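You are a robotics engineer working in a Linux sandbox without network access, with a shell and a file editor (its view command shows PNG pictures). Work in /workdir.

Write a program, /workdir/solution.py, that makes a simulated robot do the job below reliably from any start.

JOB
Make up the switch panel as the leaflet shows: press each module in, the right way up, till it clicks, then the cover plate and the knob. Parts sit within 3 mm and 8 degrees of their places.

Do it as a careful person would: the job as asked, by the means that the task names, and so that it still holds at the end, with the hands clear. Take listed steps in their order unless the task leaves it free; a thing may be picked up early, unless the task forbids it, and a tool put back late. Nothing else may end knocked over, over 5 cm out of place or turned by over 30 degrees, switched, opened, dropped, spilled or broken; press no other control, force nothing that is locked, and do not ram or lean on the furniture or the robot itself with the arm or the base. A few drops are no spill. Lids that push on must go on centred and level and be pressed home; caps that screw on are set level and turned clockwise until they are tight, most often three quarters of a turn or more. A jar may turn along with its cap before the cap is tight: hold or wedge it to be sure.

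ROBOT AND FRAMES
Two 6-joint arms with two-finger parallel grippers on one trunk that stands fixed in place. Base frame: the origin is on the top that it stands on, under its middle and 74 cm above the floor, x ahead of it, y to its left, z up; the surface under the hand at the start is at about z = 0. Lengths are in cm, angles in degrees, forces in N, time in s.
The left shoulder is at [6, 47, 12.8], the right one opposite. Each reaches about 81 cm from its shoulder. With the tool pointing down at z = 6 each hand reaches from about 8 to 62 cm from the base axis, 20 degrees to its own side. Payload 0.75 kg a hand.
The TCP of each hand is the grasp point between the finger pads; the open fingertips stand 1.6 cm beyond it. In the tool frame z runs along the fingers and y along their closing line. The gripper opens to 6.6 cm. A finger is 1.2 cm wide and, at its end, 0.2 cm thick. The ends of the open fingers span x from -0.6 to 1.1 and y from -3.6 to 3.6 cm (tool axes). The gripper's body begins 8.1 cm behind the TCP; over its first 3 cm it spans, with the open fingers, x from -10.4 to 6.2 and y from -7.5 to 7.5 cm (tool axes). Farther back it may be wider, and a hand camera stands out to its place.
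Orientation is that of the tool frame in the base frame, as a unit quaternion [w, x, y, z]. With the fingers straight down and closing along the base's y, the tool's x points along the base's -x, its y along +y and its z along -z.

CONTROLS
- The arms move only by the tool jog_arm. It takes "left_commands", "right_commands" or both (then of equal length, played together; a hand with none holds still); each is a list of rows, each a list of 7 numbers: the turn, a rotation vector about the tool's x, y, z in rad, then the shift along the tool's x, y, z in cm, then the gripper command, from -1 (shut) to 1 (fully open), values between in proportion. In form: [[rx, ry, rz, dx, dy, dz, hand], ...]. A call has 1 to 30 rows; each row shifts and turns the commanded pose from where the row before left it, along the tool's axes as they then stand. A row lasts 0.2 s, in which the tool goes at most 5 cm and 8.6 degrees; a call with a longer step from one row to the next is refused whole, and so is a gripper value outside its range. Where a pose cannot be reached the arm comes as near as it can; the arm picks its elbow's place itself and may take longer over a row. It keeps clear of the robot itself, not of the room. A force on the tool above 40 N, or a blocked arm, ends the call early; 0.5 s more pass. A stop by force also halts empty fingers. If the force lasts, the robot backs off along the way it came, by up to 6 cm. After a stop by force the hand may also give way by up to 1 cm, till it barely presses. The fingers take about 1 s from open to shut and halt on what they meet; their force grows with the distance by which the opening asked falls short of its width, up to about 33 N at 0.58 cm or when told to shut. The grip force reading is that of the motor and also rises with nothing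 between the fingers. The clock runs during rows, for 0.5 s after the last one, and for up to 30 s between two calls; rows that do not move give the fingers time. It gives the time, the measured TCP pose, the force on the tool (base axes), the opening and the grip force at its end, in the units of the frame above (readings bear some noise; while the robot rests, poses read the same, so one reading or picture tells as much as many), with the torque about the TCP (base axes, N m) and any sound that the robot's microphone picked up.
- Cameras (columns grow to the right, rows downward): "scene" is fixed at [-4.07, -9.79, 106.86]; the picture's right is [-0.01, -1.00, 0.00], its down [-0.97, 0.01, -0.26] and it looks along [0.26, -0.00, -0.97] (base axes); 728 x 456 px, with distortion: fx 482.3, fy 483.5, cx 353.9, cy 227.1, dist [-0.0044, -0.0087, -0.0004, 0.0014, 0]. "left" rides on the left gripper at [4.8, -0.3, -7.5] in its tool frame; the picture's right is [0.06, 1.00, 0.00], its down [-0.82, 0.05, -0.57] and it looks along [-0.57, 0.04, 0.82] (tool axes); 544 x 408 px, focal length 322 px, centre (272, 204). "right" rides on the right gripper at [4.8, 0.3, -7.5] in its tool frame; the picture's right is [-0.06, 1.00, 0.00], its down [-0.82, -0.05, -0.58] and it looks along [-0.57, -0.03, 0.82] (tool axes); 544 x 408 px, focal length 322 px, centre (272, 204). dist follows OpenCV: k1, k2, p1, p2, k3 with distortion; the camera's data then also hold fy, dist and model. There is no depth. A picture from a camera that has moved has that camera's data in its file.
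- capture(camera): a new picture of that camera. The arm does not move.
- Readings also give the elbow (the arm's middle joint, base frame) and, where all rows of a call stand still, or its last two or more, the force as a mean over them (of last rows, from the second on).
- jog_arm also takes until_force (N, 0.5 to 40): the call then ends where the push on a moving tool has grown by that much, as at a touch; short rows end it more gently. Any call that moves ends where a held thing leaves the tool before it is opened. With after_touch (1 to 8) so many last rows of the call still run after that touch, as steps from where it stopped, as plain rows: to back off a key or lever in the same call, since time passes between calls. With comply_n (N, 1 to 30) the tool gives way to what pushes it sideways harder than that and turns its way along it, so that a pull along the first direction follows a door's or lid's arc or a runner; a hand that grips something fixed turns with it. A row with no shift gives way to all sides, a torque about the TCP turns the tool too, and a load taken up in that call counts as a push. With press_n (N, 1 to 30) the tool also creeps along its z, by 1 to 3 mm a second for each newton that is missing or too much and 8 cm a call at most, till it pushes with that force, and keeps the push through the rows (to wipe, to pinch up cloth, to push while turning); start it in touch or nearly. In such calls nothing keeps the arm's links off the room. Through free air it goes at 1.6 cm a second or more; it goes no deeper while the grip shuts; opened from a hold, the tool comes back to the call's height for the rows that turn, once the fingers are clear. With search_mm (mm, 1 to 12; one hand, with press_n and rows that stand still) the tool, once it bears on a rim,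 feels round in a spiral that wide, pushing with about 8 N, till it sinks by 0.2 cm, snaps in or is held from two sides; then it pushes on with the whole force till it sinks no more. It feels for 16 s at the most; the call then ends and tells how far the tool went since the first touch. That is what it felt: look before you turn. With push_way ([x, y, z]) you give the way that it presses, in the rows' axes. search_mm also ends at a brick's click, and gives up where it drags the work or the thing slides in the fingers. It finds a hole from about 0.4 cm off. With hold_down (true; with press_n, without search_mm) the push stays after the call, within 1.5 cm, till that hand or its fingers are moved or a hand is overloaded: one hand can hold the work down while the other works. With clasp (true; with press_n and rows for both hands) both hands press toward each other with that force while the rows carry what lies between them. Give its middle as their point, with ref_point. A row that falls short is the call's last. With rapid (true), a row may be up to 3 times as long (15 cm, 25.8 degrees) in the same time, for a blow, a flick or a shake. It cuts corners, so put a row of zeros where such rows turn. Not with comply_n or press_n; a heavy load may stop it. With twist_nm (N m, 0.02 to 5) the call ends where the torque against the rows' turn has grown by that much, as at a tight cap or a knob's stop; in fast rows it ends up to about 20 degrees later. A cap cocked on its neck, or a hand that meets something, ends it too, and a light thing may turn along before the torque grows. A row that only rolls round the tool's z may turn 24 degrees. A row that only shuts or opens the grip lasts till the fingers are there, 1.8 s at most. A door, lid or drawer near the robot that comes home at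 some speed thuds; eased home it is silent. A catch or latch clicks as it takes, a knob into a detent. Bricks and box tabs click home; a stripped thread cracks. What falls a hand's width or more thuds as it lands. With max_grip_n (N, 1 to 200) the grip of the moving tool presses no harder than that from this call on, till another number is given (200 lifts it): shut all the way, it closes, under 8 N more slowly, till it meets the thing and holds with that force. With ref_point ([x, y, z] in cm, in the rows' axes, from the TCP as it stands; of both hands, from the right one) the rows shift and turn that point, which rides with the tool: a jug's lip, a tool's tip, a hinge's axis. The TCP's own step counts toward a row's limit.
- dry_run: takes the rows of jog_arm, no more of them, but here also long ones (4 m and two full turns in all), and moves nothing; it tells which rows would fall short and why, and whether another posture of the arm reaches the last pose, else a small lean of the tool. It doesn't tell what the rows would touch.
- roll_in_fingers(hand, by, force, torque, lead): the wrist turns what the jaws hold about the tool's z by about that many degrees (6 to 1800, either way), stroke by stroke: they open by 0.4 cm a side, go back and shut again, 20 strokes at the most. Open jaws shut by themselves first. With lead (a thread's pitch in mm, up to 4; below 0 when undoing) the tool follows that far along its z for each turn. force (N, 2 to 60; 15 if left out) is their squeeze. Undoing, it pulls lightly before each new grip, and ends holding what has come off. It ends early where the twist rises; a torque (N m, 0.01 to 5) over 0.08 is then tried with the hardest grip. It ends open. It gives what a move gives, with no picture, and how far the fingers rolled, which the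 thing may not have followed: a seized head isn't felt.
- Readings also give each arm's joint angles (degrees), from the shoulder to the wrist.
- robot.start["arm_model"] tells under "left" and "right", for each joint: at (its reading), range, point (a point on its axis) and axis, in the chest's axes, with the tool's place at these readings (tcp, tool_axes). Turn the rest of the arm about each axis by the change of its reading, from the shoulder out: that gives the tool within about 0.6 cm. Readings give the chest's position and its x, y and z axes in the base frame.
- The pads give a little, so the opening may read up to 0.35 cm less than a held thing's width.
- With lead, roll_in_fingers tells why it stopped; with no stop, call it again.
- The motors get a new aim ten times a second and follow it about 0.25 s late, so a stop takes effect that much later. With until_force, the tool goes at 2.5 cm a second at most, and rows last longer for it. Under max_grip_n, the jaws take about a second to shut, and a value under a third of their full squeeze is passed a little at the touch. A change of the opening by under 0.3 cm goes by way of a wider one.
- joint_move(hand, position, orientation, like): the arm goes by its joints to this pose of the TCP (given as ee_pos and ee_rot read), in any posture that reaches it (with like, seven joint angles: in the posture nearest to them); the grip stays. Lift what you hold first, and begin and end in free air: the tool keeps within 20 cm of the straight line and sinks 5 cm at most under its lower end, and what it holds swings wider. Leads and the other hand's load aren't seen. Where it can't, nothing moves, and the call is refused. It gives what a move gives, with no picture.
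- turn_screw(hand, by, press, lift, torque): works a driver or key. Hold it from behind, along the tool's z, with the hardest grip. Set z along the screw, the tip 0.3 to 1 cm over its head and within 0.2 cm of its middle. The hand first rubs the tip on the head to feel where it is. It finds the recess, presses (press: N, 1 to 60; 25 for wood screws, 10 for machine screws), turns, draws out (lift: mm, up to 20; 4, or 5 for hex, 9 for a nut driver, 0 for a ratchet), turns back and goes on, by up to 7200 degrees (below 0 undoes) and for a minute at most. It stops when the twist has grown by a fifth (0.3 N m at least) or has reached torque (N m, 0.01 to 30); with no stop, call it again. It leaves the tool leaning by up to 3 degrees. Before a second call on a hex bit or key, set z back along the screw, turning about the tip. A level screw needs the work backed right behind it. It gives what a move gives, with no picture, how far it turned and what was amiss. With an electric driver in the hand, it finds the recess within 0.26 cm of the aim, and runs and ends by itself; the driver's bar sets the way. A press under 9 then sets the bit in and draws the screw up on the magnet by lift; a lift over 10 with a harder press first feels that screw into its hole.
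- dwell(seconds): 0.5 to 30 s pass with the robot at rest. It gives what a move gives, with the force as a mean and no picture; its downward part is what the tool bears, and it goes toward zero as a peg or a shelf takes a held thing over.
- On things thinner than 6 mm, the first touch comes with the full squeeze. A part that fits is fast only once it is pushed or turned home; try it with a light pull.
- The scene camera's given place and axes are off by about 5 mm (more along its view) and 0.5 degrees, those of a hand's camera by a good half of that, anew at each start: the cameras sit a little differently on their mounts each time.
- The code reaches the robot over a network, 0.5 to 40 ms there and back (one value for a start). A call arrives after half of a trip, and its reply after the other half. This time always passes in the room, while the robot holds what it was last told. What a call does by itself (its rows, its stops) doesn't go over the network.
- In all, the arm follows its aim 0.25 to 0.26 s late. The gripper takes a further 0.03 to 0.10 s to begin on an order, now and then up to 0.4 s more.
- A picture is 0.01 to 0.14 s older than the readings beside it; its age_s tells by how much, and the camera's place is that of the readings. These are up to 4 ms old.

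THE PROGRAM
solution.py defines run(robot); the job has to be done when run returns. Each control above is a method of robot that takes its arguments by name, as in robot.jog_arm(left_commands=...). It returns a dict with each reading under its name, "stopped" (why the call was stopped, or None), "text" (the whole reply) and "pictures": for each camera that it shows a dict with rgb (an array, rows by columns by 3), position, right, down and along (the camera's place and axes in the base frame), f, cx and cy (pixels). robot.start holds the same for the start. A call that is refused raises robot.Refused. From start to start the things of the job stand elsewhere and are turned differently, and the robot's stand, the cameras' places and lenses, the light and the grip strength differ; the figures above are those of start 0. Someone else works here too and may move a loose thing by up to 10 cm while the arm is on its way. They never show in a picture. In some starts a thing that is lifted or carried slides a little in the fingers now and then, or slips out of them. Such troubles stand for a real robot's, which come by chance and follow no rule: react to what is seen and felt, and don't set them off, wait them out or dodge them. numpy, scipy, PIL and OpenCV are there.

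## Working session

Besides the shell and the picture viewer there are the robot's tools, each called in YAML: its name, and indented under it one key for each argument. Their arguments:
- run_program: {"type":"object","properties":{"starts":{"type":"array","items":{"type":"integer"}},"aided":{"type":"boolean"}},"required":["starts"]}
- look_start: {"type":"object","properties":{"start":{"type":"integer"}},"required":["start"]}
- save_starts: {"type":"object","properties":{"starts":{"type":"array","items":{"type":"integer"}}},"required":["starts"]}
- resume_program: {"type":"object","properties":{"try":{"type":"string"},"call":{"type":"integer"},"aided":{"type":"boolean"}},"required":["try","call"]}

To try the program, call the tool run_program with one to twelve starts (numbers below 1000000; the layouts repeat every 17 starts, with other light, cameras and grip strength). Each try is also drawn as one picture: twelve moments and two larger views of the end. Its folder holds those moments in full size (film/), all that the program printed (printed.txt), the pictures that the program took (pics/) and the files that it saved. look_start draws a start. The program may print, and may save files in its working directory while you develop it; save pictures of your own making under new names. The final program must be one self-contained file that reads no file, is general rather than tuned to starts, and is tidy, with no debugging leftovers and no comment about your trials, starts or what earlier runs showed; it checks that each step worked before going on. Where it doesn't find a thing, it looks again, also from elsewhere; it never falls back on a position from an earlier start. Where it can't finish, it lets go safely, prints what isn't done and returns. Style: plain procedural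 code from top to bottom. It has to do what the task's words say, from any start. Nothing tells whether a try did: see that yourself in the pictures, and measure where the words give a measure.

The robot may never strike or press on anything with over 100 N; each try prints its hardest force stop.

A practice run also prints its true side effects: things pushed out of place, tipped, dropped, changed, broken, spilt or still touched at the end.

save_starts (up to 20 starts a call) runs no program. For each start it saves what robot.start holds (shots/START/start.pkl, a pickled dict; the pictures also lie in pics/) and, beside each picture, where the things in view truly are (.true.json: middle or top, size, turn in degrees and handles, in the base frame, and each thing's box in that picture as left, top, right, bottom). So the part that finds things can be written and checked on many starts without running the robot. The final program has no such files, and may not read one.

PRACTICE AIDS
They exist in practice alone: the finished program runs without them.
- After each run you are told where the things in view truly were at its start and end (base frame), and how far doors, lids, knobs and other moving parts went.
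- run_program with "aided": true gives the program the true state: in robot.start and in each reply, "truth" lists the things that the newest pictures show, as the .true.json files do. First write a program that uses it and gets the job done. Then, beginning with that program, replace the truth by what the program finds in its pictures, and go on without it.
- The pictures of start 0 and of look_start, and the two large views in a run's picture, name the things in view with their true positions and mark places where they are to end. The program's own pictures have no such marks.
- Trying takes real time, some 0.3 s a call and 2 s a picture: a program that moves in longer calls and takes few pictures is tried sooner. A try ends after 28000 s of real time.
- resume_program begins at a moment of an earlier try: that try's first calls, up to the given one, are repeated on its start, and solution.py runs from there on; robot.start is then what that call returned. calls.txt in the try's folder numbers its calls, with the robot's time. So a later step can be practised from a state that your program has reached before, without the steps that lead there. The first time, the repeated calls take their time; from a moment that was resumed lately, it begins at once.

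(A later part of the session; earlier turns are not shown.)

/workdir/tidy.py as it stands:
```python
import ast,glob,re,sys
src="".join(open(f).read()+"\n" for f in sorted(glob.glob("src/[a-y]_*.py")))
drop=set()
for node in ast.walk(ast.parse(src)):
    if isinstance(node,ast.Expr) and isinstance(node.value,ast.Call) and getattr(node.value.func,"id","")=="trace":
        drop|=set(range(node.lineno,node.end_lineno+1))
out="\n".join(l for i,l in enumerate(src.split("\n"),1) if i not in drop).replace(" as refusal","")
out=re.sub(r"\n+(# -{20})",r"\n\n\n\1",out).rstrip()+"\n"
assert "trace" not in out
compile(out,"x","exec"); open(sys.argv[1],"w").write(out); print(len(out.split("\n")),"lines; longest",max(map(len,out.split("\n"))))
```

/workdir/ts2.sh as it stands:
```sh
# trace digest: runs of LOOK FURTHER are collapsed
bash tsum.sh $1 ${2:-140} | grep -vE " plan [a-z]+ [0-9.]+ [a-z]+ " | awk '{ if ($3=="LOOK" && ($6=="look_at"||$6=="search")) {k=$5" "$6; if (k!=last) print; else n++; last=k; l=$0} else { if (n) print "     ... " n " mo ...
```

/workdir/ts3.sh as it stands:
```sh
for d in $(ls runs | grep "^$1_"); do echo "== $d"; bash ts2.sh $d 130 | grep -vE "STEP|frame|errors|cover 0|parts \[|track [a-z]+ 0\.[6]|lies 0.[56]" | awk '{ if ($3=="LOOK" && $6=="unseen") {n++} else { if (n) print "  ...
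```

```bash
cd /workdir && cp solution.py harness_044.py && python3 tidy.py solution.py && python3 lint.py solution.py; wc -l solution.py; head -60 solution.py; ls
```

```text
2124 lines; longest 136
unused global _
unused global _
listen unused {'sounds'}
2123 solution.py
"""Make up the switch panel: press in the thirteen modules, then the cover plate and the knob.

Lengths are in cm and angles in degrees. A pose is a 4 x 4 matrix. The frame of a part has its origin
under the part's middle, y toward the top of the leaflet and z out of its face.
"""
import itertools
import re

import cv2
import numpy as np
from scipy.optimize import least_squares
from scipy.spatial import ConvexHull
from scipy.spatial.transform import Rotation


# ---------------------------------------------------------------- poses


def pose(turn=(0, 0, 0), shift=(0, 0, 0)):
    """Pose from a rotation vector in degrees and a shift."""
    result = np.eye(4)
    result[:3, :3] = cv2.Rodrigues(np.radians(np.asarray(turn, float)))[0]
    result[:3, 3] = shift
    return result


def moved(x=0.0, y=0.0, z=0.0):
    return pose(shift=(x, y, z))


def turned(x=0.0, y=0.0, z=0.0):
    return pose(turn=(x, y, z))


def inverse(a):
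    result = np.eye(4)
    result[:3, :3] = a[:3, :3].T
    result[:3, 3] = -a[:3, :3].T @ a[:3, 3]
    return result


def carry(a, points):
    return np.asarray(points, float) @ a[:3, :3].T + a[:3, 3]


def six(a):
    """Rotation vector in degrees and shift of a pose."""
    return np.r_[Rotation.from_matrix(a[:3, :3]).as_rotvec(degrees=True), a[:3, 3]]


def gap(a, b):
    """Turn and shift from b to a along the outer axes."""
    return np.r_[six(a @ inverse(b))[:3], a[:3, 3] - b[:3, 3]]


def heading(a):
    return np.degrees(np.arctan2(a[1, 0], a[0, 0]))


def norm(vector):
__pycache__
build.sh
c0.pkl
c1.pkl
core1.py
dev.py
dryR.npy
e1.py
e2.py
e3.py
e4.py
e5.py
e80.py
e81.py
e82.py
e83.py
ed.py
exp.py
faces.pkl
final.py
fits4.pkl
harness.py
harness_044.py
held.pkl
hunt.py
kin0.py
lint.py
mos.py
o0.pkl
o0.txt
o1.pkl
o1.txt
o2.txt
p007.pkl
p1.py
p2.py
p3.py
p4.py
pan.pkl
pics
plot.py
resume.py
runs
set.pkl
shots
solution.py
src
src_011
src_014
src_022
src_025
src_030
src_037
src_039
src_042
src_old
start0
t1.py
t10.py
t11.py
t12.py
t13.py
t14.py
t15.py
t16.py
t17.py
t18.py
t19.py
t2.py
t20.py
t21.py
t22.py
t23.py
t24.py
t25.py
t26.py
t27.py
t28.py
t29.py
t3.py
t30.py
t31.py
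t32.py
t33.py
t34.py
t35.py
t36.py
t37.py
t4.py
t40.py
t41.py
t42.py
t43.py
t44.py
t45.py
t46.py
t47.py
t48.py
t49.py
t5.py
t50.py
t51.py
t52.py
t53.py
t54.py
t55.py
t56.py
t57.py
t58.py
t59.py
t6.py
t60.py
t61.py
t62.py
t63.py
t64.py
t65.py
t66.py
t67.py
t68.py
t7.py
t70.py
t71.py
t72.py
t73.py
t74.py
t75.py
t76.out
t76.py
t77.py
t78.py
t8.py
t80.py
t81.py
t82.py
t83.py
t84.py
t85.py
t86.py
t87.py
t88.py
t89.py
t9.py
t90.py
t91.py
t92.py
t93.py
t94.py
t95.py
t96.py
tidy.py
tidy_040.py
ts2.sh
ts3.sh
tsum.sh
v
vis0.py
x1.py
x2.py
x3.py
x4.py
x5.py
x6.py
```

```bash
cd /workdir && bash ts3.sh 044 2>&1 | head -120
```

```text
== 044_start8001
  75  153.9 track plain 0.00 [ 1.1   2.27 -2.88 -0.55  0.36 -0.14]
 494  815.3 extra jog_arm {'heard': 'pop'}
== 044_start8002
  74  144.3 track plain 0.00 [-1.41  2.19 -5.04 -0.61 -0.29  0.11]
  97  168.3 far 0.74 0.76 0.09
 413  519.0 far 0.58 0.58 0.01
 415  523.6 far 0.65 0.65 0.00
 570  727.3 far 0.71 0.71 0.00
 572  730.9 far 0.64 0.65 0.12
 693  930.4 far 0.67 0.68 0.23
== 044_start8003
  44  103.2 track plain 0.07 [ 1.46 -1.35  2.44  0.63  0.7   0.31]
== 044_start8004
 521  858.9 far 0.73 0.73 0.00
== 044_start8005
 307  420.2 LOOK FURTHER regulator survey 0
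 313  439.1 track regulator 0.20 [ 4.62  0.19 -0.56 -0.4   2.33 -0.12]
 313  439.1 LOOK FURTHER regulator look_at [47.93 32.61  1.57]
 644  720.9 far 0.74 0.75 0.03
 646  724.9 SLID 0.67 0.78 [ 0.3  -1.76  0.09 -0.06 -0.01  0.06]
 892  942.7 far 0.71 0.72 8.00
 902  960.9 far 0.72 0.79 9.75
 903  963.1 extra jog_arm {'heard': 'pop'}
 903  963.1 DID NOT FOLLOW True [-0.61  6.33 -4.44 -0.44  1.52  0.32]
== 044_start8006
  52  122.2 far 0.72 0.72 0.00
  83  168.2 far 0.73 0.73 0.00
  89  177.7 far 0.74 0.74 0.01
 148  273.1 far 0.73 0.74 0.02
 332  582.3 far 0.70 0.70 0.00
 340  598.5 far 0.71 0.73 1.77
 429  646.9 far 0.72 0.73 0.04
 433  652.5 far 0.75 0.75 0.00
 599  739.6 far 0.54 0.61 1.25
 599  739.6 SLID 0.55 0.61 [ 0.19 -1.23 -0.48 -0.03 -0.03 -0.05]
 601  744.4 far 0.53 0.59 6.68
 640  808.0 LOOK FURTHER socket survey 0
 729  934.4 far 0.66 0.71 0.43
 731  939.7 far 0.64 0.67 0.35
 746  970.3 far 0.72 0.78 1.08
 752  979.1 far 0.68 0.76 1.71
== 044_start8007
 273  495.7 far 0.73 0.74 0.10
 332  584.5 LOOK FURTHER amber survey 0
 334  589.6 LOOK FURTHER amber look_at [21.86 14.76  1.68]
     ... 3 more, last  342  611.8 LOOK FURTHER amber look_at [30.97 13.64  1.58]
 344  614.1 LOOK FURTHER amber survey 45
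 347  619.2 LOOK FURTHER amber survey -45
   ... 21 unseen looks
 430  792.5 far 0.63 0.68 0.57
 432  798.1 far 0.62 0.63 0.82
 633 1122.4 far 0.65 0.66 0.30
 635 1125.6 far 0.64 0.71 1.29
 653 1161.4 far 0.75 0.82 0.63
 660 1172.4 far 0.63 0.65 2.78
 664 1177.4 lies 0.44 [ 0.4   0.95 -0.    0.02 -0.01  0.2 ]
 673 1189.8 lies 0.46 [ 0.7   1.29 -0.    0.   -0.01  0.01]
== 044_start8008
 190  258.6 far 0.63 0.64 0.27
 451  520.7 far 0.65 0.65 0.00
 453  527.1 far 0.58 0.59 0.15
 644  841.2 extra jog_arm {'heard': 'pop'}
 836 1067.3 far 0.72 0.78 0.42
 838 1071.7 far 0.69 0.77 1.83
 853 1101.3 SLID 0.58 0.85 [-0.09  3.16  0.12  0.07 -0.04 -0.11]
 862 1114.1 far 0.69 0.70 0.22
== 044_start8011
  52  128.5 far 0.73 0.73 0.04
  86  186.1 far 0.74 0.74 0.00
  92  195.3 far 0.74 0.74 0.10
 264  477.3 far 0.71 0.72 0.10
 279  507.9 far 0.72 0.73 0.26
 300  540.2 track charger 0.36 [-0.62 -0.8   0.6   0.3  -0.3  -0.01]
 523  909.5 SLID 0.31 0.99 [-0.29 -0.48 -0.01  0.15  0.01  0.25]
 550  949.9 far 0.74 0.74 0.00
== 044_start8012
 117  229.7 SLID 0.52 0.87 [ 0.02 -3.68 -0.07  0.02 -0.    0.08]
 150  288.3 LOOK FURTHER plain survey 0
 272  506.3 track regulator 0.00 [-0.4   2.   -0.69 -0.85 -0.25 -0.21]
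 272  506.3 LOOK FURTHER regulator survey 0
 275  513.8 LOOK FURTHER regulator look_at [43.32 15.83  1.76]
     ... 1 more, last  277  520.4 LOOK FURTHER regulator look_at [30.36  2.68  1.63]
 554  969.9 SLID 0.28 0.99 [ 0.22 -0.25 -0.16 -0.05 -0.01  0.52]
 571 1001.5 rubbed [0.11 0.04 0.08]
 581 1019.6 rubbed [0.05 0.   0.08]
 591 1037.7 rubbed [ 0.02 -0.07  0.04]
 601 1055.7 rubbed [0.01 0.09 0.06]
 611 1073.8 rubbed [-0.01  0.06  0.05]
 621 1091.9 rubbed [-0.04 -0.01  0.05]
 631 1110.0 rubbed [ 0.01  0.1  -0.4 ]
 654 1146.3 panel 0.54 [ 0.01 -0.14 -0.06 -0.03  0.02 -0.01]
 658 1152.4 panel 0.59 [-0.08 -0.08  0.01 -0.01  0.03 -0.01]
== 044_start8013
 419  609.6 far 0.60 0.61 0.35
 421  614.5 far 0.63 0.69 1.49
 510  730.8 SLID 0.49 0.94 [ 0.05  4.63 -0.05  0.02 -0.   -0.09]
 512  732.5 SLID 0.48 0.94 [ 0.12  3.43  0.02  0.    0.   -0.05]
 514  734.2 SLID 0.49 0.90 [-0.05  1.98 -0.04  0.    0.   -0.03]
 522  744.0 lies 0.39 [-4.19 -0.18  1.6   0.06 -0.23  1.95]
 534  780.3 FOUND socket 81.89 0.92 [ 23.41 -15.26   6.15] [-14.66 -16.44 -89.6 ]
 666  878.5 far 0.72 0.73 0.09
 668  884.9 far 0.66 0.67 0.15
 722  985.2 LOOK FURTHER socket survey 0
 795 1107.3 far 0.66 0.68 0.06
 797 1110.8 far 0.70 0.71 0.29
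 812 1141.5 far 0.71 0.74 0.52
== 044_start8015
 172  282.4 LOOK FURTHER plain survey 0
 174  286.6 LOOK FURTHER plain look_at [  7.28 -34.78   1.58]
 212  304.8 far 0.64 0.68 6.39
 212  304.8 SLID 0.47 0.68 [  0.34 -15.81   0.02   0.03  -0.     0.11]
 215  313.1 far 0.63 0.66 1.23
 258  386.9 track red 0.00 [ 1.93 -1.65 -5.1   0.49  0.44  0.15]
 267  399.9 far 0.56 0.87 1.45
 267  399.9 SLID 0.30 0.87 [ 0.04 -0.72  0.04  0.03 -0.02  0.52]
 356  553.2 far 0.66 0.66 0.00
 810  881.9 far 0.68 0.74 9.44
 812  889.2 far 0.63 0.68 6.02
 900 1031.3 SLID 0.38 1.00 [ 0.1   0.21  0.1  -0.06 -0.02  0.66]
```

run_program:
  starts: [9001,9002,9003,9004,9005,9006,9007,9008,9009,9010,9011,9012]
  aided: false

```text
start 9001: the program ran to its end; ended at 1293 s after 1118 calls; force stops 0; side effects: none; picture: runs/045_start9001/film.png
truly, at the start (base frame, cm): plain rocker module middle [22.0, 8.0, 1.7], turned 176.0 degrees; plain rocker module middle [7.0, -34.8, 1.7], turned -11.0 degrees; plain rocker module middle [15.0, 24.2, 1.7], turned -119.0 degrees; plain rocker module middle [36.6, 17.5, 1.7], turned 84.0 degrees; red-lit rocker module middle [2.5, -20.8, 1.8], turned 90.0 degrees; blank module middle [22.8, 19.4, 1.5], turned -87.0 degrees; fan regulator module middle [39.0, 9.0, 2.1], turned -63.0 degrees; black charger module middle [29.3, 11.6, 1.5], turned 172.0 degrees; amber lamp module middle [12.8, -29.4, 1.7], turned -116.0 degrees; red-lit rocker module middle [3.3, 11.4, 1.8], turned 65.0 degrees; socket module middle [37.7, -1.3, 1.5], turned -174.0 degrees; red-lit rocker module middle [-4.0, -37.4, 1.8], turned -179.0 degrees; socket module middle [35.3, 24.9, 1.5], turned 171.0 degrees; grey regulator knob middle [8.8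, 17.4, 0.8], turned -133.0 degrees; white cover plate middle [29.2, -35.7, 2.0], turned -87.0 degrees; beech plate rest middle [29.2, -35.7, 0.8], turned -87.0 degrees
truly, at the end (base frame, cm): plain rocker module middle [26.2, -4.4, 4.7], turned -91.0 degrees; plain rocker module middle [26.2, -8.9, 4.7], turned -90.0 degrees; plain rocker module middle [26.2, -2.1, 4.7], turned -90.0 degrees; plain rocker module middle [26.2, -6.6, 4.7], turned -90.0 degrees; red-lit rocker module middle [26.2, -11.1, 4.8], turned -90.0 degrees; blank module middle [26.2, -13.4, 4.5], turned -90.0 degrees; fan regulator module middle [26.1, -16.8, 5.1], turned -90.0 degrees; black charger module middle [18.9, -2.1, 4.5], turned -90.0 degrees; amber lamp module middle [18.8, -4.4, 4.7], turned -90.0 degrees; red-lit rocker module middle [18.9, -6.6, 4.8], turned -90.0 degrees; socket module middle [18.8, -10.0, 4.5], turned -90.0 degrees; red-lit rocker module middle [18.9, -13.4, 4.8], turned -90.0 degrees; socket module middle [18.9, -16.7, 4.5], turned -90.0 degrees; grey regulator knob middle [26.1, -16.8, 6.9], turned 132.0 degrees; white cover plate middle [22.5, -10.0, 5.6], turned 90.0 degrees; beech plate rest middle [29.2, -35.7, 0.8], turned -87.0 degrees

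start 9002: the program ran to its end; ended at 1033 s after 746 calls; force stops 0; side effects: none; picture: runs/045_start9002/film.png
truly, at the start (base frame, cm): plain rocker module middle [11.9, 5.3, 1.7], turned 150.0 degrees; plain rocker module middle [8.1, -20.3, 1.7], turned 7.0 degrees; plain rocker module middle [27.8, 30.3, 1.7], turned -168.0 degrees; plain rocker module middle [53.8, 15.9, 1.7], turned -137.0 degrees; red-lit rocker module middle [6.5, -11.3, 1.8], turned -86.0 degrees; blank module middle [17.9, 21.0, 1.5], turned -177.0 degrees; fan regulator module middle [37.4, 16.6, 2.1], turned 80.0 degrees; black charger module middle [25.0, 21.4, 1.5], turned -109.0 degrees; amber lamp module middle [23.3, -36.8, 1.7], turned -75.0 degrees; red-lit rocker module middle [13.4, 13.0, 1.8], turned 70.0 degrees; socket module middle [26.0, 12.4, 1.5], turned -103.0 degrees; red-lit rocker module middle [10.0, -33.4, 1.8], turned -6.0 degrees; socket module middle [38.5, 30.5, 1.5], turned 94.0 degrees; grey regulator knob middle [30.6, 37.3, 0.8], turned -80.0 degrees; white cover plate middle [37.7, -33.6, 2.0], turned -87.0 degrees; leaflet middle [60.5, -12.7, 13.3], turned -84.0 degrees
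truly, at the end (base frame, cm): plain rocker module middle [31.2, -1.6, 4.7], turned -90.0 degrees; plain rocker module middle [31.2, 0.6, 4.7], turned -90.0 degrees; plain rocker module middle [31.2, 2.9, 4.7], turned -90.0 degrees; plain rocker module middle [31.2, -3.9, 4.8], turned -90.0 degrees; red-lit rocker module middle [31.2, -6.1, 4.8], turned -90.0 degrees; blank module middle [31.2, -8.4, 4.6], turned 90.0 degrees; fan regulator module middle [31.2, -11.7, 5.1], turned -90.0 degrees; black charger module middle [23.9, 2.9, 4.6], turned -90.0 degrees; amber lamp module middle [23.9, 0.6, 4.7], turned -90.0 degrees; red-lit rocker module middle [23.9, -1.6, 4.9], turned -90.0 degrees; socket module middle [23.9, -5.0, 4.5], turned -90.0 degrees; red-lit rocker module middle [23.9, -8.4, 4.8], turned -90.0 degrees; socket module middle [23.9, -11.7, 4.5], turned -90.0 degrees; grey regulator knob middle [31.2, -11.7, 6.9], turned 134.0 degrees; white cover plate middle [27.5, -5.0, 5.6], turned 90.0 degrees; beech plate rest middle [37.7, -33.6, 0.8], turned -87.0 degrees

start 9003: the program ran to its end; ended at 932 s after 574 calls; force stops 0; side effects: none; picture: runs/045_start9003/film.png
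truly, at the start (base frame, cm): plain rocker module middle [11.8, 0.2, 1.7], turned -75.0 degrees; plain rocker module middle [15.7, -21.3, 1.7], turned 136.0 degrees; plain rocker module middle [26.3, 35.4, 1.7], turned -143.0 degrees; plain rocker module middle [29.4, 25.9, 1.7], turned -105.0 degrees; red-lit rocker module middle [23.2, -19.9, 1.8], turned -41.0 degrees; blank module middle [4.8, 15.8, 1.5], turned -135.0 degrees; fan regulator module middle [41.5, 6.6, 2.1], turned -94.0 degrees; black charger module middle [35.6, 22.2, 1.5], turned -156.0 degrees; amber lamp module middle [11.5, -28.1, 1.7], turned -88.0 degrees; red-lit rocker module middle [13.0, 18.3, 1.8], turned -133.0 degrees; socket module middle [29.5, 13.1, 1.5], turned -91.0 degrees; red-lit rocker module middle [6.7, -35.2, 1.8], turned -111.0 degrees; socket module middle [42.3, 27.1, 1.5], turned 129.0 degrees; grey regulator knob middle [11.1, 25.0, 0.8], turned -112.0 degrees; white cover plate middle [34.4, -36.5, 2.0], turned -85.0 degrees; beech plate rest middle [34.4, -36.5, 0.8], turned -85.0 degrees
truly, at the end (base frame, cm): plain rocker module middle [31.1, -3.9, 4.8], turned -90.0 degrees; plain rocker module middle [31.2, -1.6, 4.7], turned -90.0 degrees; plain rocker module middle [31.2, 0.6, 4.8], turned -90.0 degrees; plain rocker module middle [31.2, 2.9, 4.8], turned -90.0 degrees; red-lit rocker module middle [31.2, -6.1, 4.8], turned -90.0 degrees; blank module middle [31.2, -8.3, 4.6], turned -90.0 degrees; fan regulator module middle [31.1, -11.8, 5.1], turned -90.0 degrees; black charger module middle [23.9, 2.9, 4.5], turned -90.0 degrees; amber lamp module middle [23.9, 0.6, 4.7], turned -90.0 degrees; red-lit rocker module middle [23.9, -1.7, 4.8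], turned -90.0 degrees; socket module middle [23.9, -5.0, 4.5], turned -90.0 degrees; red-lit rocker module middle [23.9, -8.4, 4.9], turned -90.0 degrees; socket module middle [23.8, -11.8, 4.5], turned -90.0 degrees; grey regulator knob middle [31.1, -11.8, 6.9], turned -55.0 degrees; white cover plate middle [27.5, -5.0, 5.6], turned 90.0 degrees; beech plate rest middle [34.4, -36.5, 0.8], turned -85.0 degrees

start 9004: the program ran to its end; ended at 850 s after 547 calls; force stops 0; side effects: none; picture: runs/045_start9004/film.png
truly, at the start (base frame, cm): plain rocker module middle [12.9, 21.2, 1.7], turned -103.0 degrees; plain rocker module middle [23.1, -13.7, 1.7], turned 125.0 degrees; plain rocker module middle [35.2, 40.4, 1.7], turned -174.0 degrees; plain rocker module middle [47.1, 31.2, 1.7], turned 112.0 degrees; red-lit rocker module middle [7.9, -4.7, 1.8], turned 11.0 degrees; blank module middle [24.9, 33.0, 1.5], turned -60.0 degrees; fan regulator module middle [41.7, 23.8, 2.1], turned -78.0 degrees; black charger module middle [20.7, 22.8, 1.5], turned -73.0 degrees; amber lamp module middle [9.5, -26.2, 1.7], turned -94.0 degrees; red-lit rocker module middle [11.7, 27.4, 1.8], turned 66.0 degrees; socket module middle [33.7, 20.3, 1.5], turned -168.0 degrees; red-lit rocker module middle [23.7, -34.6, 1.8], turned 37.0 degrees; socket module middle [45.8, 40.6, 1.5], turned -79.0 degrees; grey regulator knob middle [23.1, 39.4, 0.8], turned 154.0 degrees; white cover plate middle [36.6, -18.8, 2.0], turned -93.0 degrees; beech plate rest middle [36.6, -18.8, 0.8], turned -93.0 degrees
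truly, at the end (base frame, cm): plain rocker module middle [31.2, 12.9, 4.8], turned -90.0 degrees; plain rocker module middle [31.2, 6.1, 4.7], turned -89.0 degrees; plain rocker module middle [31.2, 10.6, 4.7], turned -90.0 degrees; plain rocker module middle [31.2, 8.4, 4.9], turned -90.0 degrees; red-lit rocker module middle [23.9, 1.6, 4.8], turned -90.0 degrees; blank module middle [31.2, 1.6, 4.5], turned -90.0 degrees; fan regulator module middle [31.1, -1.7, 5.1], turned -90.0 degrees; black charger module middle [23.9, 12.9, 4.5], turned -90.0 degrees; amber lamp module middle [23.9, 10.6, 4.7], turned -90.0 degrees; red-lit rocker module middle [31.2, 3.9, 4.8], turned -90.0 degrees; socket module middle [23.8, -1.8, 4.5], turned -90.0 degrees; red-lit rocker module middle [23.8, 8.3, 4.8], turned -90.0 degrees; socket module middle [23.9, 5.0, 4.5], turned -90.0 degrees; grey regulator knob middle [31.1, -1.7, 6.9], turned 40.0 degrees; white cover plate middle [27.5, 5.0, 5.6], turned -90.0 degrees; beech plate rest middle [36.6, -18.8, 0.8], turned -93.0 degrees

start 9005: the program ran to its end; ended at 1053 s after 740 calls; force stops 0; side effects: none; picture: runs/045_start9005/film.png
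truly, at the start (base frame, cm): plain rocker module middle [19.5, 23.7, 1.7], turned -26.0 degrees; plain rocker module middle [6.5, -15.4, 1.7], turned -51.0 degrees; plain rocker module middle [20.4, 39.9, 1.7], turned -81.0 degrees; plain rocker module middle [32.6, 27.6, 1.7], turned -113.0 degrees; red-lit rocker module middle [3.2, -8.9, 1.8], turned -48.0 degrees; blank module middle [3.8, 30.3, 1.5], turned -13.0 degrees; fan regulator module middle [32.7, 8.9, 2.1], turned -18.0 degrees; black charger module middle [21.6, 31.7, 1.5], turned -81.0 degrees; amber lamp module middle [7.9, -31.5, 1.7], turned 10.0 degrees; red-lit rocker module middle [11.9, 23.9, 1.8], turned 64.0 degrees; socket module middle [32.8, 18.5, 1.5], turned -124.0 degrees; red-lit rocker module middle [-3.6, -33.7, 1.8], turned 54.0 degrees; socket module middle [28.2, 33.4, 1.5], turned -178.0 degrees; grey regulator knob middle [29.6, 39.9, 0.8], turned -26.0 degrees; white cover plate middle [25.1, -21.4, 2.0], turned -71.0 degrees; beech plate rest middle [25.1, -21.4, 0.8], turned -71.0 degrees
truly, at the end (base frame, cm): plain rocker module middle [21.2, 12.9, 4.8], turned -90.0 degrees; plain rocker module middle [21.2, 8.4, 4.8], turned -90.0 degrees; plain rocker module middle [21.2, 6.1, 4.8], turned -90.0 degrees; plain rocker module middle [21.2, 10.6, 4.8], turned -90.0 degrees; red-lit rocker module middle [13.9, 8.4, 4.8], turned -90.0 degrees; blank module middle [21.2, 1.6, 4.5], turned -90.0 degrees; fan regulator module middle [21.1, -1.7, 5.1], turned -90.0 degrees; black charger module middle [13.9, 12.9, 4.5], turned -90.0 degrees; amber lamp module middle [13.9, 10.6, 4.7], turned 90.0 degrees; red-lit rocker module middle [21.2, 3.9, 4.9], turned -90.0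 degrees; socket module middle [13.8, -1.8, 4.5], turned -90.0 degrees; red-lit rocker module middle [13.9, 1.6, 4.8], turned -90.0 degrees; socket module middle [13.9, 5.0, 4.5], turned -90.0 degrees; grey regulator knob middle [21.1, -1.7, 6.9], turned -14.0 degrees; white cover plate middle [17.5, 5.0, 5.6], turned -90.0 degrees; beech plate rest middle [25.1, -21.4, 0.8], turned -71.0 degrees

start 9006: the program ran to its end; ended at 1067 s after 602 calls; force stops 0; side effects: none; picture: runs/045_start9006/film.png
truly, at the start (base frame, cm): plain rocker module middle [5.0, 10.7, 1.7], turned 73.0 degrees; plain rocker module middle [5.2, -13.5, 1.7], turned 63.0 degrees; plain rocker module middle [23.9, 32.3, 1.7], turned 52.0 degrees; plain rocker module middle [36.0, 25.1, 1.7], turned -121.0 degrees; red-lit rocker module middle [22.8, -23.4, 1.8], turned 64.0 degrees; blank module middle [14.9, 26.7, 1.5], turned -159.0 degrees; fan regulator module middle [35.9, 11.0, 2.1], turned -87.0 degrees; black charger module middle [23.8, 24.9, 1.5], turned 31.0 degrees; amber lamp module middle [0.7, -29.4, 1.7], turned 92.0 degrees; red-lit rocker module middle [13.4, 16.6, 1.8], turned 54.0 degrees; socket module middle [21.7, 15.6, 1.5], turned 166.0 degrees; red-lit rocker module middle [21.8, -33.8, 1.8], turned -56.0 degrees; socket module middle [41.4, 34.3, 1.5], turned 121.0 degrees; grey regulator knob middle [-0.2, 27.6, 0.8], turned -167.0 degrees; white cover plate middle [38.8, -32.2, 2.0], turned -88.0 degrees; beech plate rest middle [38.8, -32.2, 0.8], turned -88.0 degrees
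truly, at the end (base frame, cm): plain rocker module middle [26.2, 0.6, 4.7], turned -90.0 degrees; plain rocker module middle [26.2, -3.9, 4.8], turned -90.0 degrees; plain rocker module middle [26.2, 2.9, 4.7], turned -90.0 degrees; plain rocker module middle [26.2, -1.6, 4.7], turned -90.0 degrees; red-lit rocker module middle [18.9, -8.4, 4.8], turned -90.0 degrees; blank module middle [26.2, -8.4, 4.5], turned 90.0 degrees; fan regulator module middle [26.1, -11.7, 5.1], turned -90.0 degrees; black charger module middle [18.9, 2.9, 4.5], turned -90.0 degrees; amber lamp module middle [18.9, 0.6, 4.7], turned 90.0 degrees; red-lit rocker module middle [18.9, -1.6, 4.8], turned -90.0 degrees; socket module middle [18.8, -5.0, 4.5], turned -90.0 degrees; red-lit rocker module middle [26.2, -6.1, 4.8], turned -90.0 degrees; socket module middle [18.8, -11.8, 4.5], turned -90.0 degrees; grey regulator knob middle [26.1, -11.7, 6.9], turned -71.0 degrees; white cover plate middle [22.5, -5.0, 5.6], turned 90.0 degrees; beech plate rest middle [38.8, -32.2, 0.8], turned -88.0 degrees

start 9007: the program ran to its end; ended at 871 s after 523 calls; force stops 0; side effects: none; picture: runs/045_start9007/film.png
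truly, at the start (base frame, cm): plain rocker module middle [0.8, 14.1, 1.7], turned 57.0 degrees; plain rocker module middle [26.0, -12.0, 1.7], turned -11.0 degrees; plain rocker module middle [31.7, 40.6, 1.7], turned 96.0 degrees; plain rocker module middle [50.8, 25.5, 1.7], turned -83.0 degrees; red-lit rocker module middle [12.1, -3.0, 1.8], turned -83.0 degrees; blank module middle [7.4, 21.7, 1.5], turned 110.0 degrees; fan regulator module middle [46.8, 16.6, 2.1], turned -93.0 degrees; black charger module middle [29.4, 32.2, 1.5], turned -66.0 degrees; amber lamp module middle [12.6, -14.6, 1.7], turned 118.0 degrees; red-lit rocker module middle [20.4, 26.1, 1.8], turned -177.0 degrees; socket module middle [30.7, 22.8, 1.5], turned -105.0 degrees; red-lit rocker module middle [22.2, -30.3, 1.8], turned -123.0 degrees; socket module middle [46.8, 37.4, 1.5], turned 51.0 degrees; grey regulator knob middle [19.7, 34.7, 0.8], turned 167.0 degrees; white cover plate middle [38.3, -20.2, 2.0], turned -95.0 degrees; beech plate rest middle [38.3, -20.2, 0.8], turned -95.0 degrees
truly, at the end (base frame, cm): plain rocker module middle [31.2, 10.6, 4.7], turned -90.0 degrees; plain rocker module middle [31.2, 6.1, 4.8], turned -90.0 degrees; plain rocker module middle [31.2, 12.9, 4.7], turned -90.0 degrees; plain rocker module middle [31.2, 8.4, 4.7], turned -90.0 degrees; red-lit rocker module middle [23.9, 8.4, 4.8], turned -90.0 degrees; blank module middle [31.2, 1.6, 4.5], turned 90.0 degrees; fan regulator module middle [31.1, -1.8, 5.1], turned -90.0 degrees; black charger module middle [23.9, 12.9, 4.5], turned -90.0 degrees; amber lamp module middle [23.9, 10.6, 4.7], turned 90.0 degrees; red-lit rocker module middle [31.2, 3.9, 4.8], turned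 -90.0 degrees; socket module middle [23.9, -1.7, 4.5], turned -90.0 degrees; red-lit rocker module middle [23.8, 1.6, 4.8], turned -90.0 degrees; socket module middle [23.8, 5.0, 4.5], turned -90.0 degrees; grey regulator knob middle [31.1, -1.7, 6.9], turned 110.0 degrees; white cover plate middle [27.5, 5.0, 5.6], turned -90.0 degrees; beech plate rest middle [38.3, -20.2, 0.8], turned -95.0 degrees

start 9008: the program ran to its end; ended at 905 s after 796 calls; force stops 0; side effects: none; picture: runs/045_start9008/film.png
truly, at the start (base frame, cm): plain rocker module middle [12.2, 21.7, 1.7], turned -60.0 degrees; plain rocker module middle [9.8, -20.3, 1.7], turned -20.0 degrees; plain rocker module middle [27.7, 43.3, 1.7], turned 76.0 degrees; plain rocker module middle [28.3, 35.8, 1.7], turned -106.0 degrees; red-lit rocker module middle [23.7, -10.5, 1.8], turned -38.0 degrees; blank module middle [23.8, 29.6, 1.5], turned -66.0 degrees; fan regulator module middle [40.5, 23.3, 2.1], turned -27.0 degrees; black charger module middle [31.6, 31.0, 1.5], turned -89.0 degrees; amber lamp module middle [20.7, -19.9, 1.7], turned 159.0 degrees; red-lit rocker module middle [24.8, 24.1, 1.8], turned 59.0 degrees; socket module middle [32.9, 23.6, 1.5], turned -128.0 degrees; red-lit rocker module middle [18.6, -38.4, 1.8], turned 119.0 degrees; socket module middle [47.1, 32.9, 1.5], turned 130.0 degrees; grey regulator knob middle [9.6, 35.8, 0.8], turned 5.0 degrees; white cover plate middle [35.8, -27.6, 2.0], turned -87.0 degrees; beech plate rest middle [35.8, -27.6, 0.8], turned -87.0 degrees
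truly, at the end (base frame, cm): plain rocker module middle [31.2, 10.6, 4.7], turned -90.0 degrees; plain rocker module middle [31.2, 6.2, 4.8], turned -90.0 degrees; plain rocker module middle [31.2, 8.4, 4.8], turned -90.0 degrees; plain rocker module middle [31.2, 12.9, 4.8], turned -90.0 degrees; red-lit rocker module middle [23.9, 8.4, 4.8], turned -90.0 degrees; blank module middle [31.2, 1.6, 4.6], turned -90.0 degrees; fan regulator module middle [31.1, -1.7, 5.1], turned -90.0 degrees; black charger module middle [23.9, 12.9, 4.6], turned -90.0 degrees; amber lamp module middle [23.9, 10.6, 4.8], turned -90.0 degrees; red-lit rocker module middle [31.1, 3.9, 4.9], turned -91.0 degrees; socket module middle [23.8, 5.0, 4.5], turned -90.0 degrees; red-lit rocker module middle [23.9, 1.6, 4.9], turned -90.0 degrees; socket module middle [23.9, -1.7, 4.5], turned -90.0 degrees; grey regulator knob middle [31.1, -1.7, 6.9], turned 153.0 degrees; white cover plate middle [27.5, 5.0, 5.6], turned -90.0 degrees; beech plate rest middle [35.8, -27.6, 0.8], turned -87.0 degrees

start 9009: the program ran to its end; ended at 1062 s after 788 calls; force stops 0; side effects: none; picture: runs/045_start9009/film.png
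truly, at the start (base frame, cm): plain rocker module middle [6.2, 9.2, 1.7], turned 44.0 degrees; plain rocker module middle [16.7, 22.5, 1.7], turned -57.0 degrees; plain rocker module middle [41.4, 10.1, 1.7], turned -121.0 degrees; red-lit rocker module middle [8.0, -18.5, 1.8], turned 23.0 degrees; blank module middle [23.0, 31.3, 1.5], turned 62.0 degrees; fan regulator module middle [42.6, -6.2, 2.1], turned -76.0 degrees; black charger module middle [42.7, 20.6, 1.5], turned 14.0 degrees; amber lamp module middle [5.4, -33.3, 1.7], turned 67.0 degrees; red-lit rocker module middle [27.3, 21.3, 1.8], turned 16.0 degrees; socket module middle [26.8, 12.1, 1.5], turned 8.0 degrees; red-lit rocker module middle [20.6, -45.4, 1.8], turned 63.0 degrees; socket module middle [33.9, 32.5, 1.5], turned 78.0 degrees; grey regulator knob middle [11.7, 34.3, 0.8], turned 39.0 degrees; white cover plate middle [37.9, -33.9, 2.0], turned -101.0 degrees; leaflet middle [62.3, -2.8, 13.3], turned -90.0 degrees; beech plate rest middle [37.9, -33.9, 0.8], turned -101.0 degrees
truly, at the end (base frame, cm): plain rocker module middle [31.2, -3.9, 4.8], turned -90.0 degrees; plain rocker module middle [31.2, -1.6, 4.9], turned -90.0 degrees; plain rocker module middle [31.2, 2.9, 4.8], turned -90.0 degrees; plain rocker module middle [31.2, 0.6, 4.8], turned -90.0 degrees; red-lit rocker module middle [31.2, -6.1, 4.8], turned -90.0 degrees; blank module middle [31.2, -8.4, 4.6], turned 90.0 degrees; fan regulator module middle [31.1, -11.8, 5.1], turned -90.0 degrees; black charger module middle [23.9, 2.9, 4.5], turned -90.0 degrees; amber lamp module middle [23.9, 0.6, 4.8], turned -90.0 degrees; red-lit rocker module middle [23.9, -1.7, 4.9], turned -90.0 degrees; socket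 module middle [23.8, -11.7, 4.5], turned -90.0 degrees; red-lit rocker module middle [23.9, -8.4, 4.8], turned -90.0 degrees; socket module middle [23.8, -5.0, 4.5], turned -90.0 degrees; grey regulator knob middle [31.1, -11.8, 6.9], turned -115.0 degrees; white cover plate middle [27.5, -5.0, 5.6], turned -90.0 degrees; beech plate rest middle [37.9, -33.9, 0.8], turned -101.0 degrees

start 9010: the program ran to its end; ended at 998 s after 596 calls; force stops 0; side effects: none; picture: runs/045_start9010/film.png
truly, at the start (base frame, cm): plain rocker module middle [12.8, 6.0, 1.7], turned -96.0 degrees; plain rocker module middle [5.5, -19.1, 1.7], turned -83.0 degrees; plain rocker module middle [24.2, 26.2, 1.7], turned -166.0 degrees; plain rocker module middle [30.8, 24.4, 1.7], turned 125.0 degrees; red-lit rocker module middle [15.8, -27.8, 1.8], turned -141.0 degrees; blank module middle [0.8, 13.6, 1.5], turned 61.0 degrees; fan regulator module middle [41.1, 9.9, 2.1], turned 144.0 degrees; black charger module middle [37.9, 19.7, 1.5], turned -89.0 degrees; amber lamp module middle [9.8, -35.3, 1.7], turned -10.0 degrees; red-lit rocker module middle [21.4, 14.8, 1.8], turned 73.0 degrees; socket module middle [30.5, 13.8, 1.5], turned -171.0 degrees; red-lit rocker module middle [25.0, -41.9, 1.8], turned -85.0 degrees; socket module middle [37.9, 27.9, 1.5], turned 76.0 degrees; grey regulator knob middle [7.8, 22.0, 0.8], turned -98.0 degrees; white cover plate middle [36.8, -27.3, 2.0], turned -92.0 degrees; beech plate rest middle [36.8, -27.3, 0.8], turned -92.0 degrees
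truly, at the end (base frame, cm): plain rocker module middle [31.2, 2.9, 4.8], turned -90.0 degrees; plain rocker module middle [31.2, -1.6, 4.7], turned -90.0 degrees; plain rocker module middle [31.2, 0.6, 4.7], turned -90.0 degrees; plain rocker module middle [31.2, -3.9, 4.8], turned -90.0 degrees; red-lit rocker module middle [31.2, -6.1, 4.8], turned -90.0 degrees; blank module middle [31.2, -8.4, 4.5], turned 90.0 degrees; fan regulator module middle [31.1, -11.8, 5.1], turned -90.0 degrees; black charger module middle [23.9, 2.9, 4.6], turned -90.0 degrees; amber lamp module middle [23.9, 0.6, 4.7], turned -90.0 degrees; red-lit rocker module middle [23.9, -8.4, 4.8], turned -90.0 degrees; socket module middle [23.8, -11.7, 4.5], turned -90.0 degrees; red-lit rocker module middle [23.9, -1.6, 4.8], turned -90.0 degrees; socket module middle [23.8, -5.0, 4.5], turned -90.0 degrees; grey regulator knob middle [31.1, -11.8, 6.9], turned 58.0 degrees; white cover plate middle [27.5, -5.0, 5.6], turned -90.0 degrees; beech plate rest middle [36.8, -27.3, 0.8], turned -92.0 degrees

start 9011: the program ran to its end; ended at 1012 s after 733 calls; force stops 0; side effects: none; picture: runs/045_start9011/film.png
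truly, at the start (base frame, cm): plain rocker module middle [23.6, 8.8, 1.7], turned -90.0 degrees; plain rocker module middle [16.1, -32.9, 1.7], turned -180.0 degrees; plain rocker module middle [36.9, 31.0, 1.7], turned -165.0 degrees; plain rocker module middle [43.6, 20.3, 1.7], turned -51.0 degrees; red-lit rocker module middle [9.7, -20.4, 1.8], turned 165.0 degrees; blank module middle [23.3, 22.6, 1.5], turned 127.0 degrees; fan regulator module middle [45.0, 1.0, 2.1], turned 88.0 degrees; black charger module middle [33.4, 23.2, 1.5], turned -29.0 degrees; amber lamp module middle [10.5, -32.6, 1.7], turned 9.0 degrees; red-lit rocker module middle [10.1, 9.3, 1.8], turned -94.0 degrees; socket module middle [30.3, 12.9, 1.5], turned -73.0 degrees; red-lit rocker module middle [38.8, -50.3, 1.8], turned 134.0 degrees; socket module middle [44.1, 13.0, 1.5], turned 119.0 degrees; grey regulator knob middle [20.6, 34.3, 0.8], turned 5.0 degrees; white cover plate middle [38.7, -27.8, 2.0], turned -83.0 degrees; leaflet middle [60.5, -3.1, 13.3], turned -86.0 degrees
truly, at the end (base frame, cm): plain rocker module middle [31.2, 2.9, 4.7], turned -90.0 degrees; plain rocker module middle [31.2, -3.9, 4.8], turned -90.0 degrees; plain rocker module middle [31.2, 0.6, 4.7], turned -90.0 degrees; plain rocker module middle [31.2, -1.6, 4.8], turned -90.0 degrees; red-lit rocker module middle [31.2, -6.1, 4.8], turned -90.0 degrees; blank module middle [31.2, -8.4, 4.6], turned 90.0 degrees; fan regulator module middle [31.1, -11.8, 5.1], turned -90.0 degrees; black charger module middle [23.9, 2.9, 4.5], turned -90.0 degrees; amber lamp module middle [23.9, 0.6, 4.7], turned -90.0 degrees; red-lit rocker module middle [23.9, -8.4, 4.8], turned -90.0 degrees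; socket module middle [23.9, -5.0, 4.5], turned -90.0 degrees; red-lit rocker module middle [23.9, -1.6, 4.8], turned -90.0 degrees; socket module middle [23.8, -11.8, 4.5], turned -90.0 degrees; grey regulator knob middle [31.1, -11.8, 6.9], turned 125.0 degrees; white cover plate middle [27.5, -5.0, 5.6], turned 90.0 degrees; beech plate rest middle [38.7, -27.8, 0.8], turned -83.0 degrees

start 9012: the program ran to its end; ended at 3395 s after 1153 calls; force stops 0; side effects: none; picture: runs/045_start9012/film.png
truly, at the start (base frame, cm): plain rocker module middle [29.6, 11.6, 1.7], turned 100.0 degrees; plain rocker module middle [18.3, -29.1, 1.7], turned -2.0 degrees; plain rocker module middle [43.1, 30.2, 1.7], turned -61.0 degrees; plain rocker module middle [47.2, 22.4, 1.7], turned 64.0 degrees; red-lit rocker module middle [15.5, -18.9, 1.8], turned 93.0 degrees; blank module middle [28.8, 29.1, 1.5], turned 110.0 degrees; fan regulator module middle [39.3, 19.7, 2.1], turned -145.0 degrees; black charger module middle [20.7, 21.0, 1.5], turned -106.0 degrees; amber lamp module middle [7.0, -31.3, 1.7], turned -104.0 degrees; red-lit rocker module middle [8.9, 12.7, 1.8], turned -169.0 degrees; socket module middle [38.8, 11.6, 1.5], turned -101.0 degrees; red-lit rocker module middle [22.6, -41.3, 1.8], turned -69.0 degrees; socket module middle [56.6, 22.8, 1.5], turned 129.0 degrees; grey regulator knob middle [29.1, 21.2, 0.8], turned 100.0 degrees; white cover plate middle [36.2, -33.1, 2.0], turned -100.0 degrees; beech plate rest middle [36.2, -33.1, 0.8], turned -100.0 degrees
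truly, at the end (base frame, cm): plain rocker module middle [31.2, -1.6, 4.8], turned -90.0 degrees; plain rocker module middle [31.2, -3.9, 4.7], turned -90.0 degrees; plain rocker module middle [31.2, 0.6, 4.7], turned -90.0 degrees; plain rocker module middle [31.2, 2.9, 4.8], turned -90.0 degrees; red-lit rocker module middle [31.2, -6.1, 4.8], turned -90.0 degrees; blank module middle [31.2, -8.4, 4.5], turned 90.0 degrees; fan regulator module middle [31.1, -11.8, 5.1], turned -90.0 degrees; black charger module middle [23.9, 2.9, 4.6], turned -90.0 degrees; amber lamp module middle [23.9, 0.6, 4.7], turned -90.0 degrees; red-lit rocker module middle [23.9, -1.6, 4.8], turned -90.0 degrees; socket module middle [23.8, -5.0, 4.5], turned -90.0 degrees; red-lit rocker module middle [23.9, -8.4, 4.8], turned -90.0 degrees; socket module middle [56.6, 22.8, 1.5], turned 129.0 degrees; grey regulator knob middle [29.1, 21.2, 0.8], turned 100.0 degrees; white cover plate middle [36.2, -33.1, 2.0], turned -100.0 degrees; beech plate rest middle [36.2, -33.1, 0.8], turned -100.0 degrees
Not done: socket, cover, knob
```

View /workdir/runs/045_start9012/film.png

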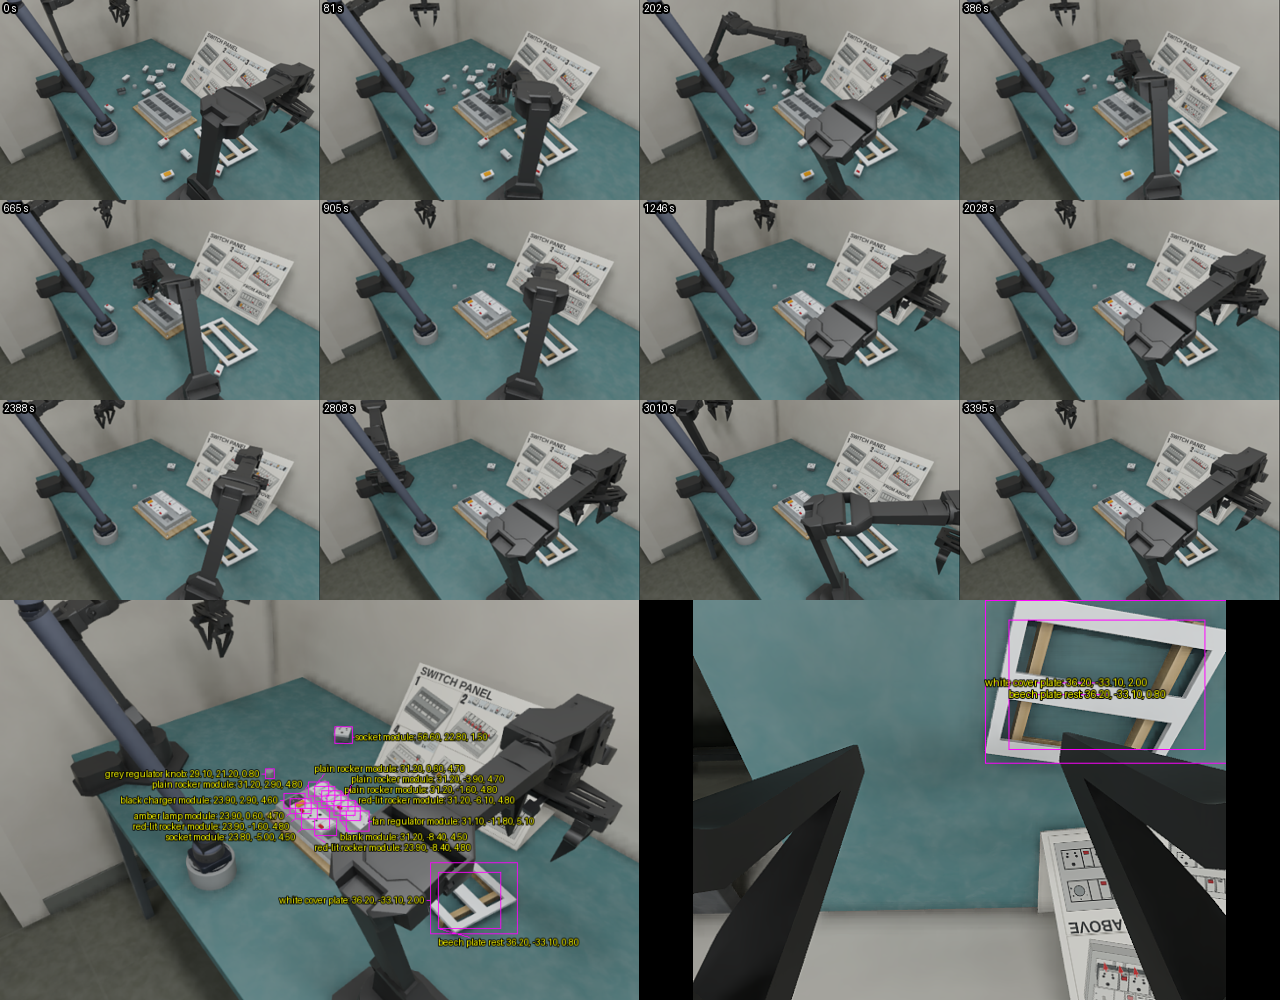

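```bash
cd /workdir; cp solution.py tidy_045.py; cat runs/045_start9012/printed.txt; ls runs/045_start9012; ls runs/045_start9012/pics | wc -l; wc -l src/*.py; awk 'NR>560' runs/045_start9012/calls.txt | cut -c1-110 | head -80
```

```text
Not done: socket, cover, knob
calls.txt
film
film.png
pics
printed.txt
solution.py
784
    65 src/a_base.py
   106 src/b_parts.py
   470 src/c_vision.py
   215 src/d_arm.py
   171 src/e_room.py
   244 src/f_look.py
   209 src/f_search.py
   186 src/g_plan.py
   480 src/h_job.py
  2146 total
561 1008.7 s jog_arm
562 1008.7 s capture
563 1011.5 s jog_arm
564 1015.5 s jog_arm
565 1015.5 s capture
566 1022.2 s jog_arm
567 1022.2 s capture
568 1026.5 s jog_arm
569 1028.9 s jog_arm
570 1028.9 s capture
571 1031.7 s jog_arm
572 1031.7 s capture
573 1034.9 s jog_arm
574 1034.9 s capture
575 1038.5 s jog_arm
576 1038.6 s capture
577 1042.0 s jog_arm
578 1046.1 s jog_arm
579 1046.1 s capture
580 1050.5 s jog_arm
581 1053.0 s jog_arm
582 1053.0 s capture
583 1056.6 s jog_arm
584 1056.7 s capture
585 1061.8 s jog_arm
586 1061.8 s capture
587 1064.2 s jog_arm
588 1069.4 s jog_arm
589 1069.4 s capture
590 1072.6 s jog_arm
591 1074.6 s jog_arm
592 1074.6 s capture
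593 1076.6 s jog_arm
594 1082.8 s jog_arm
595 1082.8 s capture
596 1086.9 s jog_arm
597 1092.7 s jog_arm
598 1092.7 s capture
599 1098.9 s jog_arm
600 1103.5 s jog_arm
601 1103.5 s capture
602 1108.5 s jog_arm
603 1108.5 s capture
604 1112.2 s jog_arm
605 1114.5 s jog_arm
606 1114.5 s capture
607 1116.7 s jog_arm
608 1122.5 s jog_arm
609 1122.5 s capture
610 1127.7 s jog_arm
611 1127.8 s capture
612 1131.6 s jog_arm
613 1134.6 s jog_arm
614 1134.6 s capture
615 1140.6 s jog_arm
616 1140.6 s capture
617 1145.3 s jog_arm
618 1148.0 s jog_arm
619 1148.1 s capture
620 1151.3 s jog_arm
621 1155.9 s jog_arm
622 1155.9 s capture
623 1162.1 s jog_arm
624 1164.9 s jog_arm
625 1164.9 s capture
626 1170.0 s jog_arm
627 1170.0 s capture
628 1174.0 s jog_arm
629 1177.1 s jog_arm
630 1177.1 s capture
631 1180.2 s jog_arm
632 1182.5 s jog_arm
633 1182.5 s capture
634 1185.0 s jog_arm
635 1190.0 s jog_arm
636 1190.0 s capture
637 1196.9 s jog_arm
638 1203.5 s jog_arm
639 1205.0 s jog_arm
640 1205.0 s capture
```

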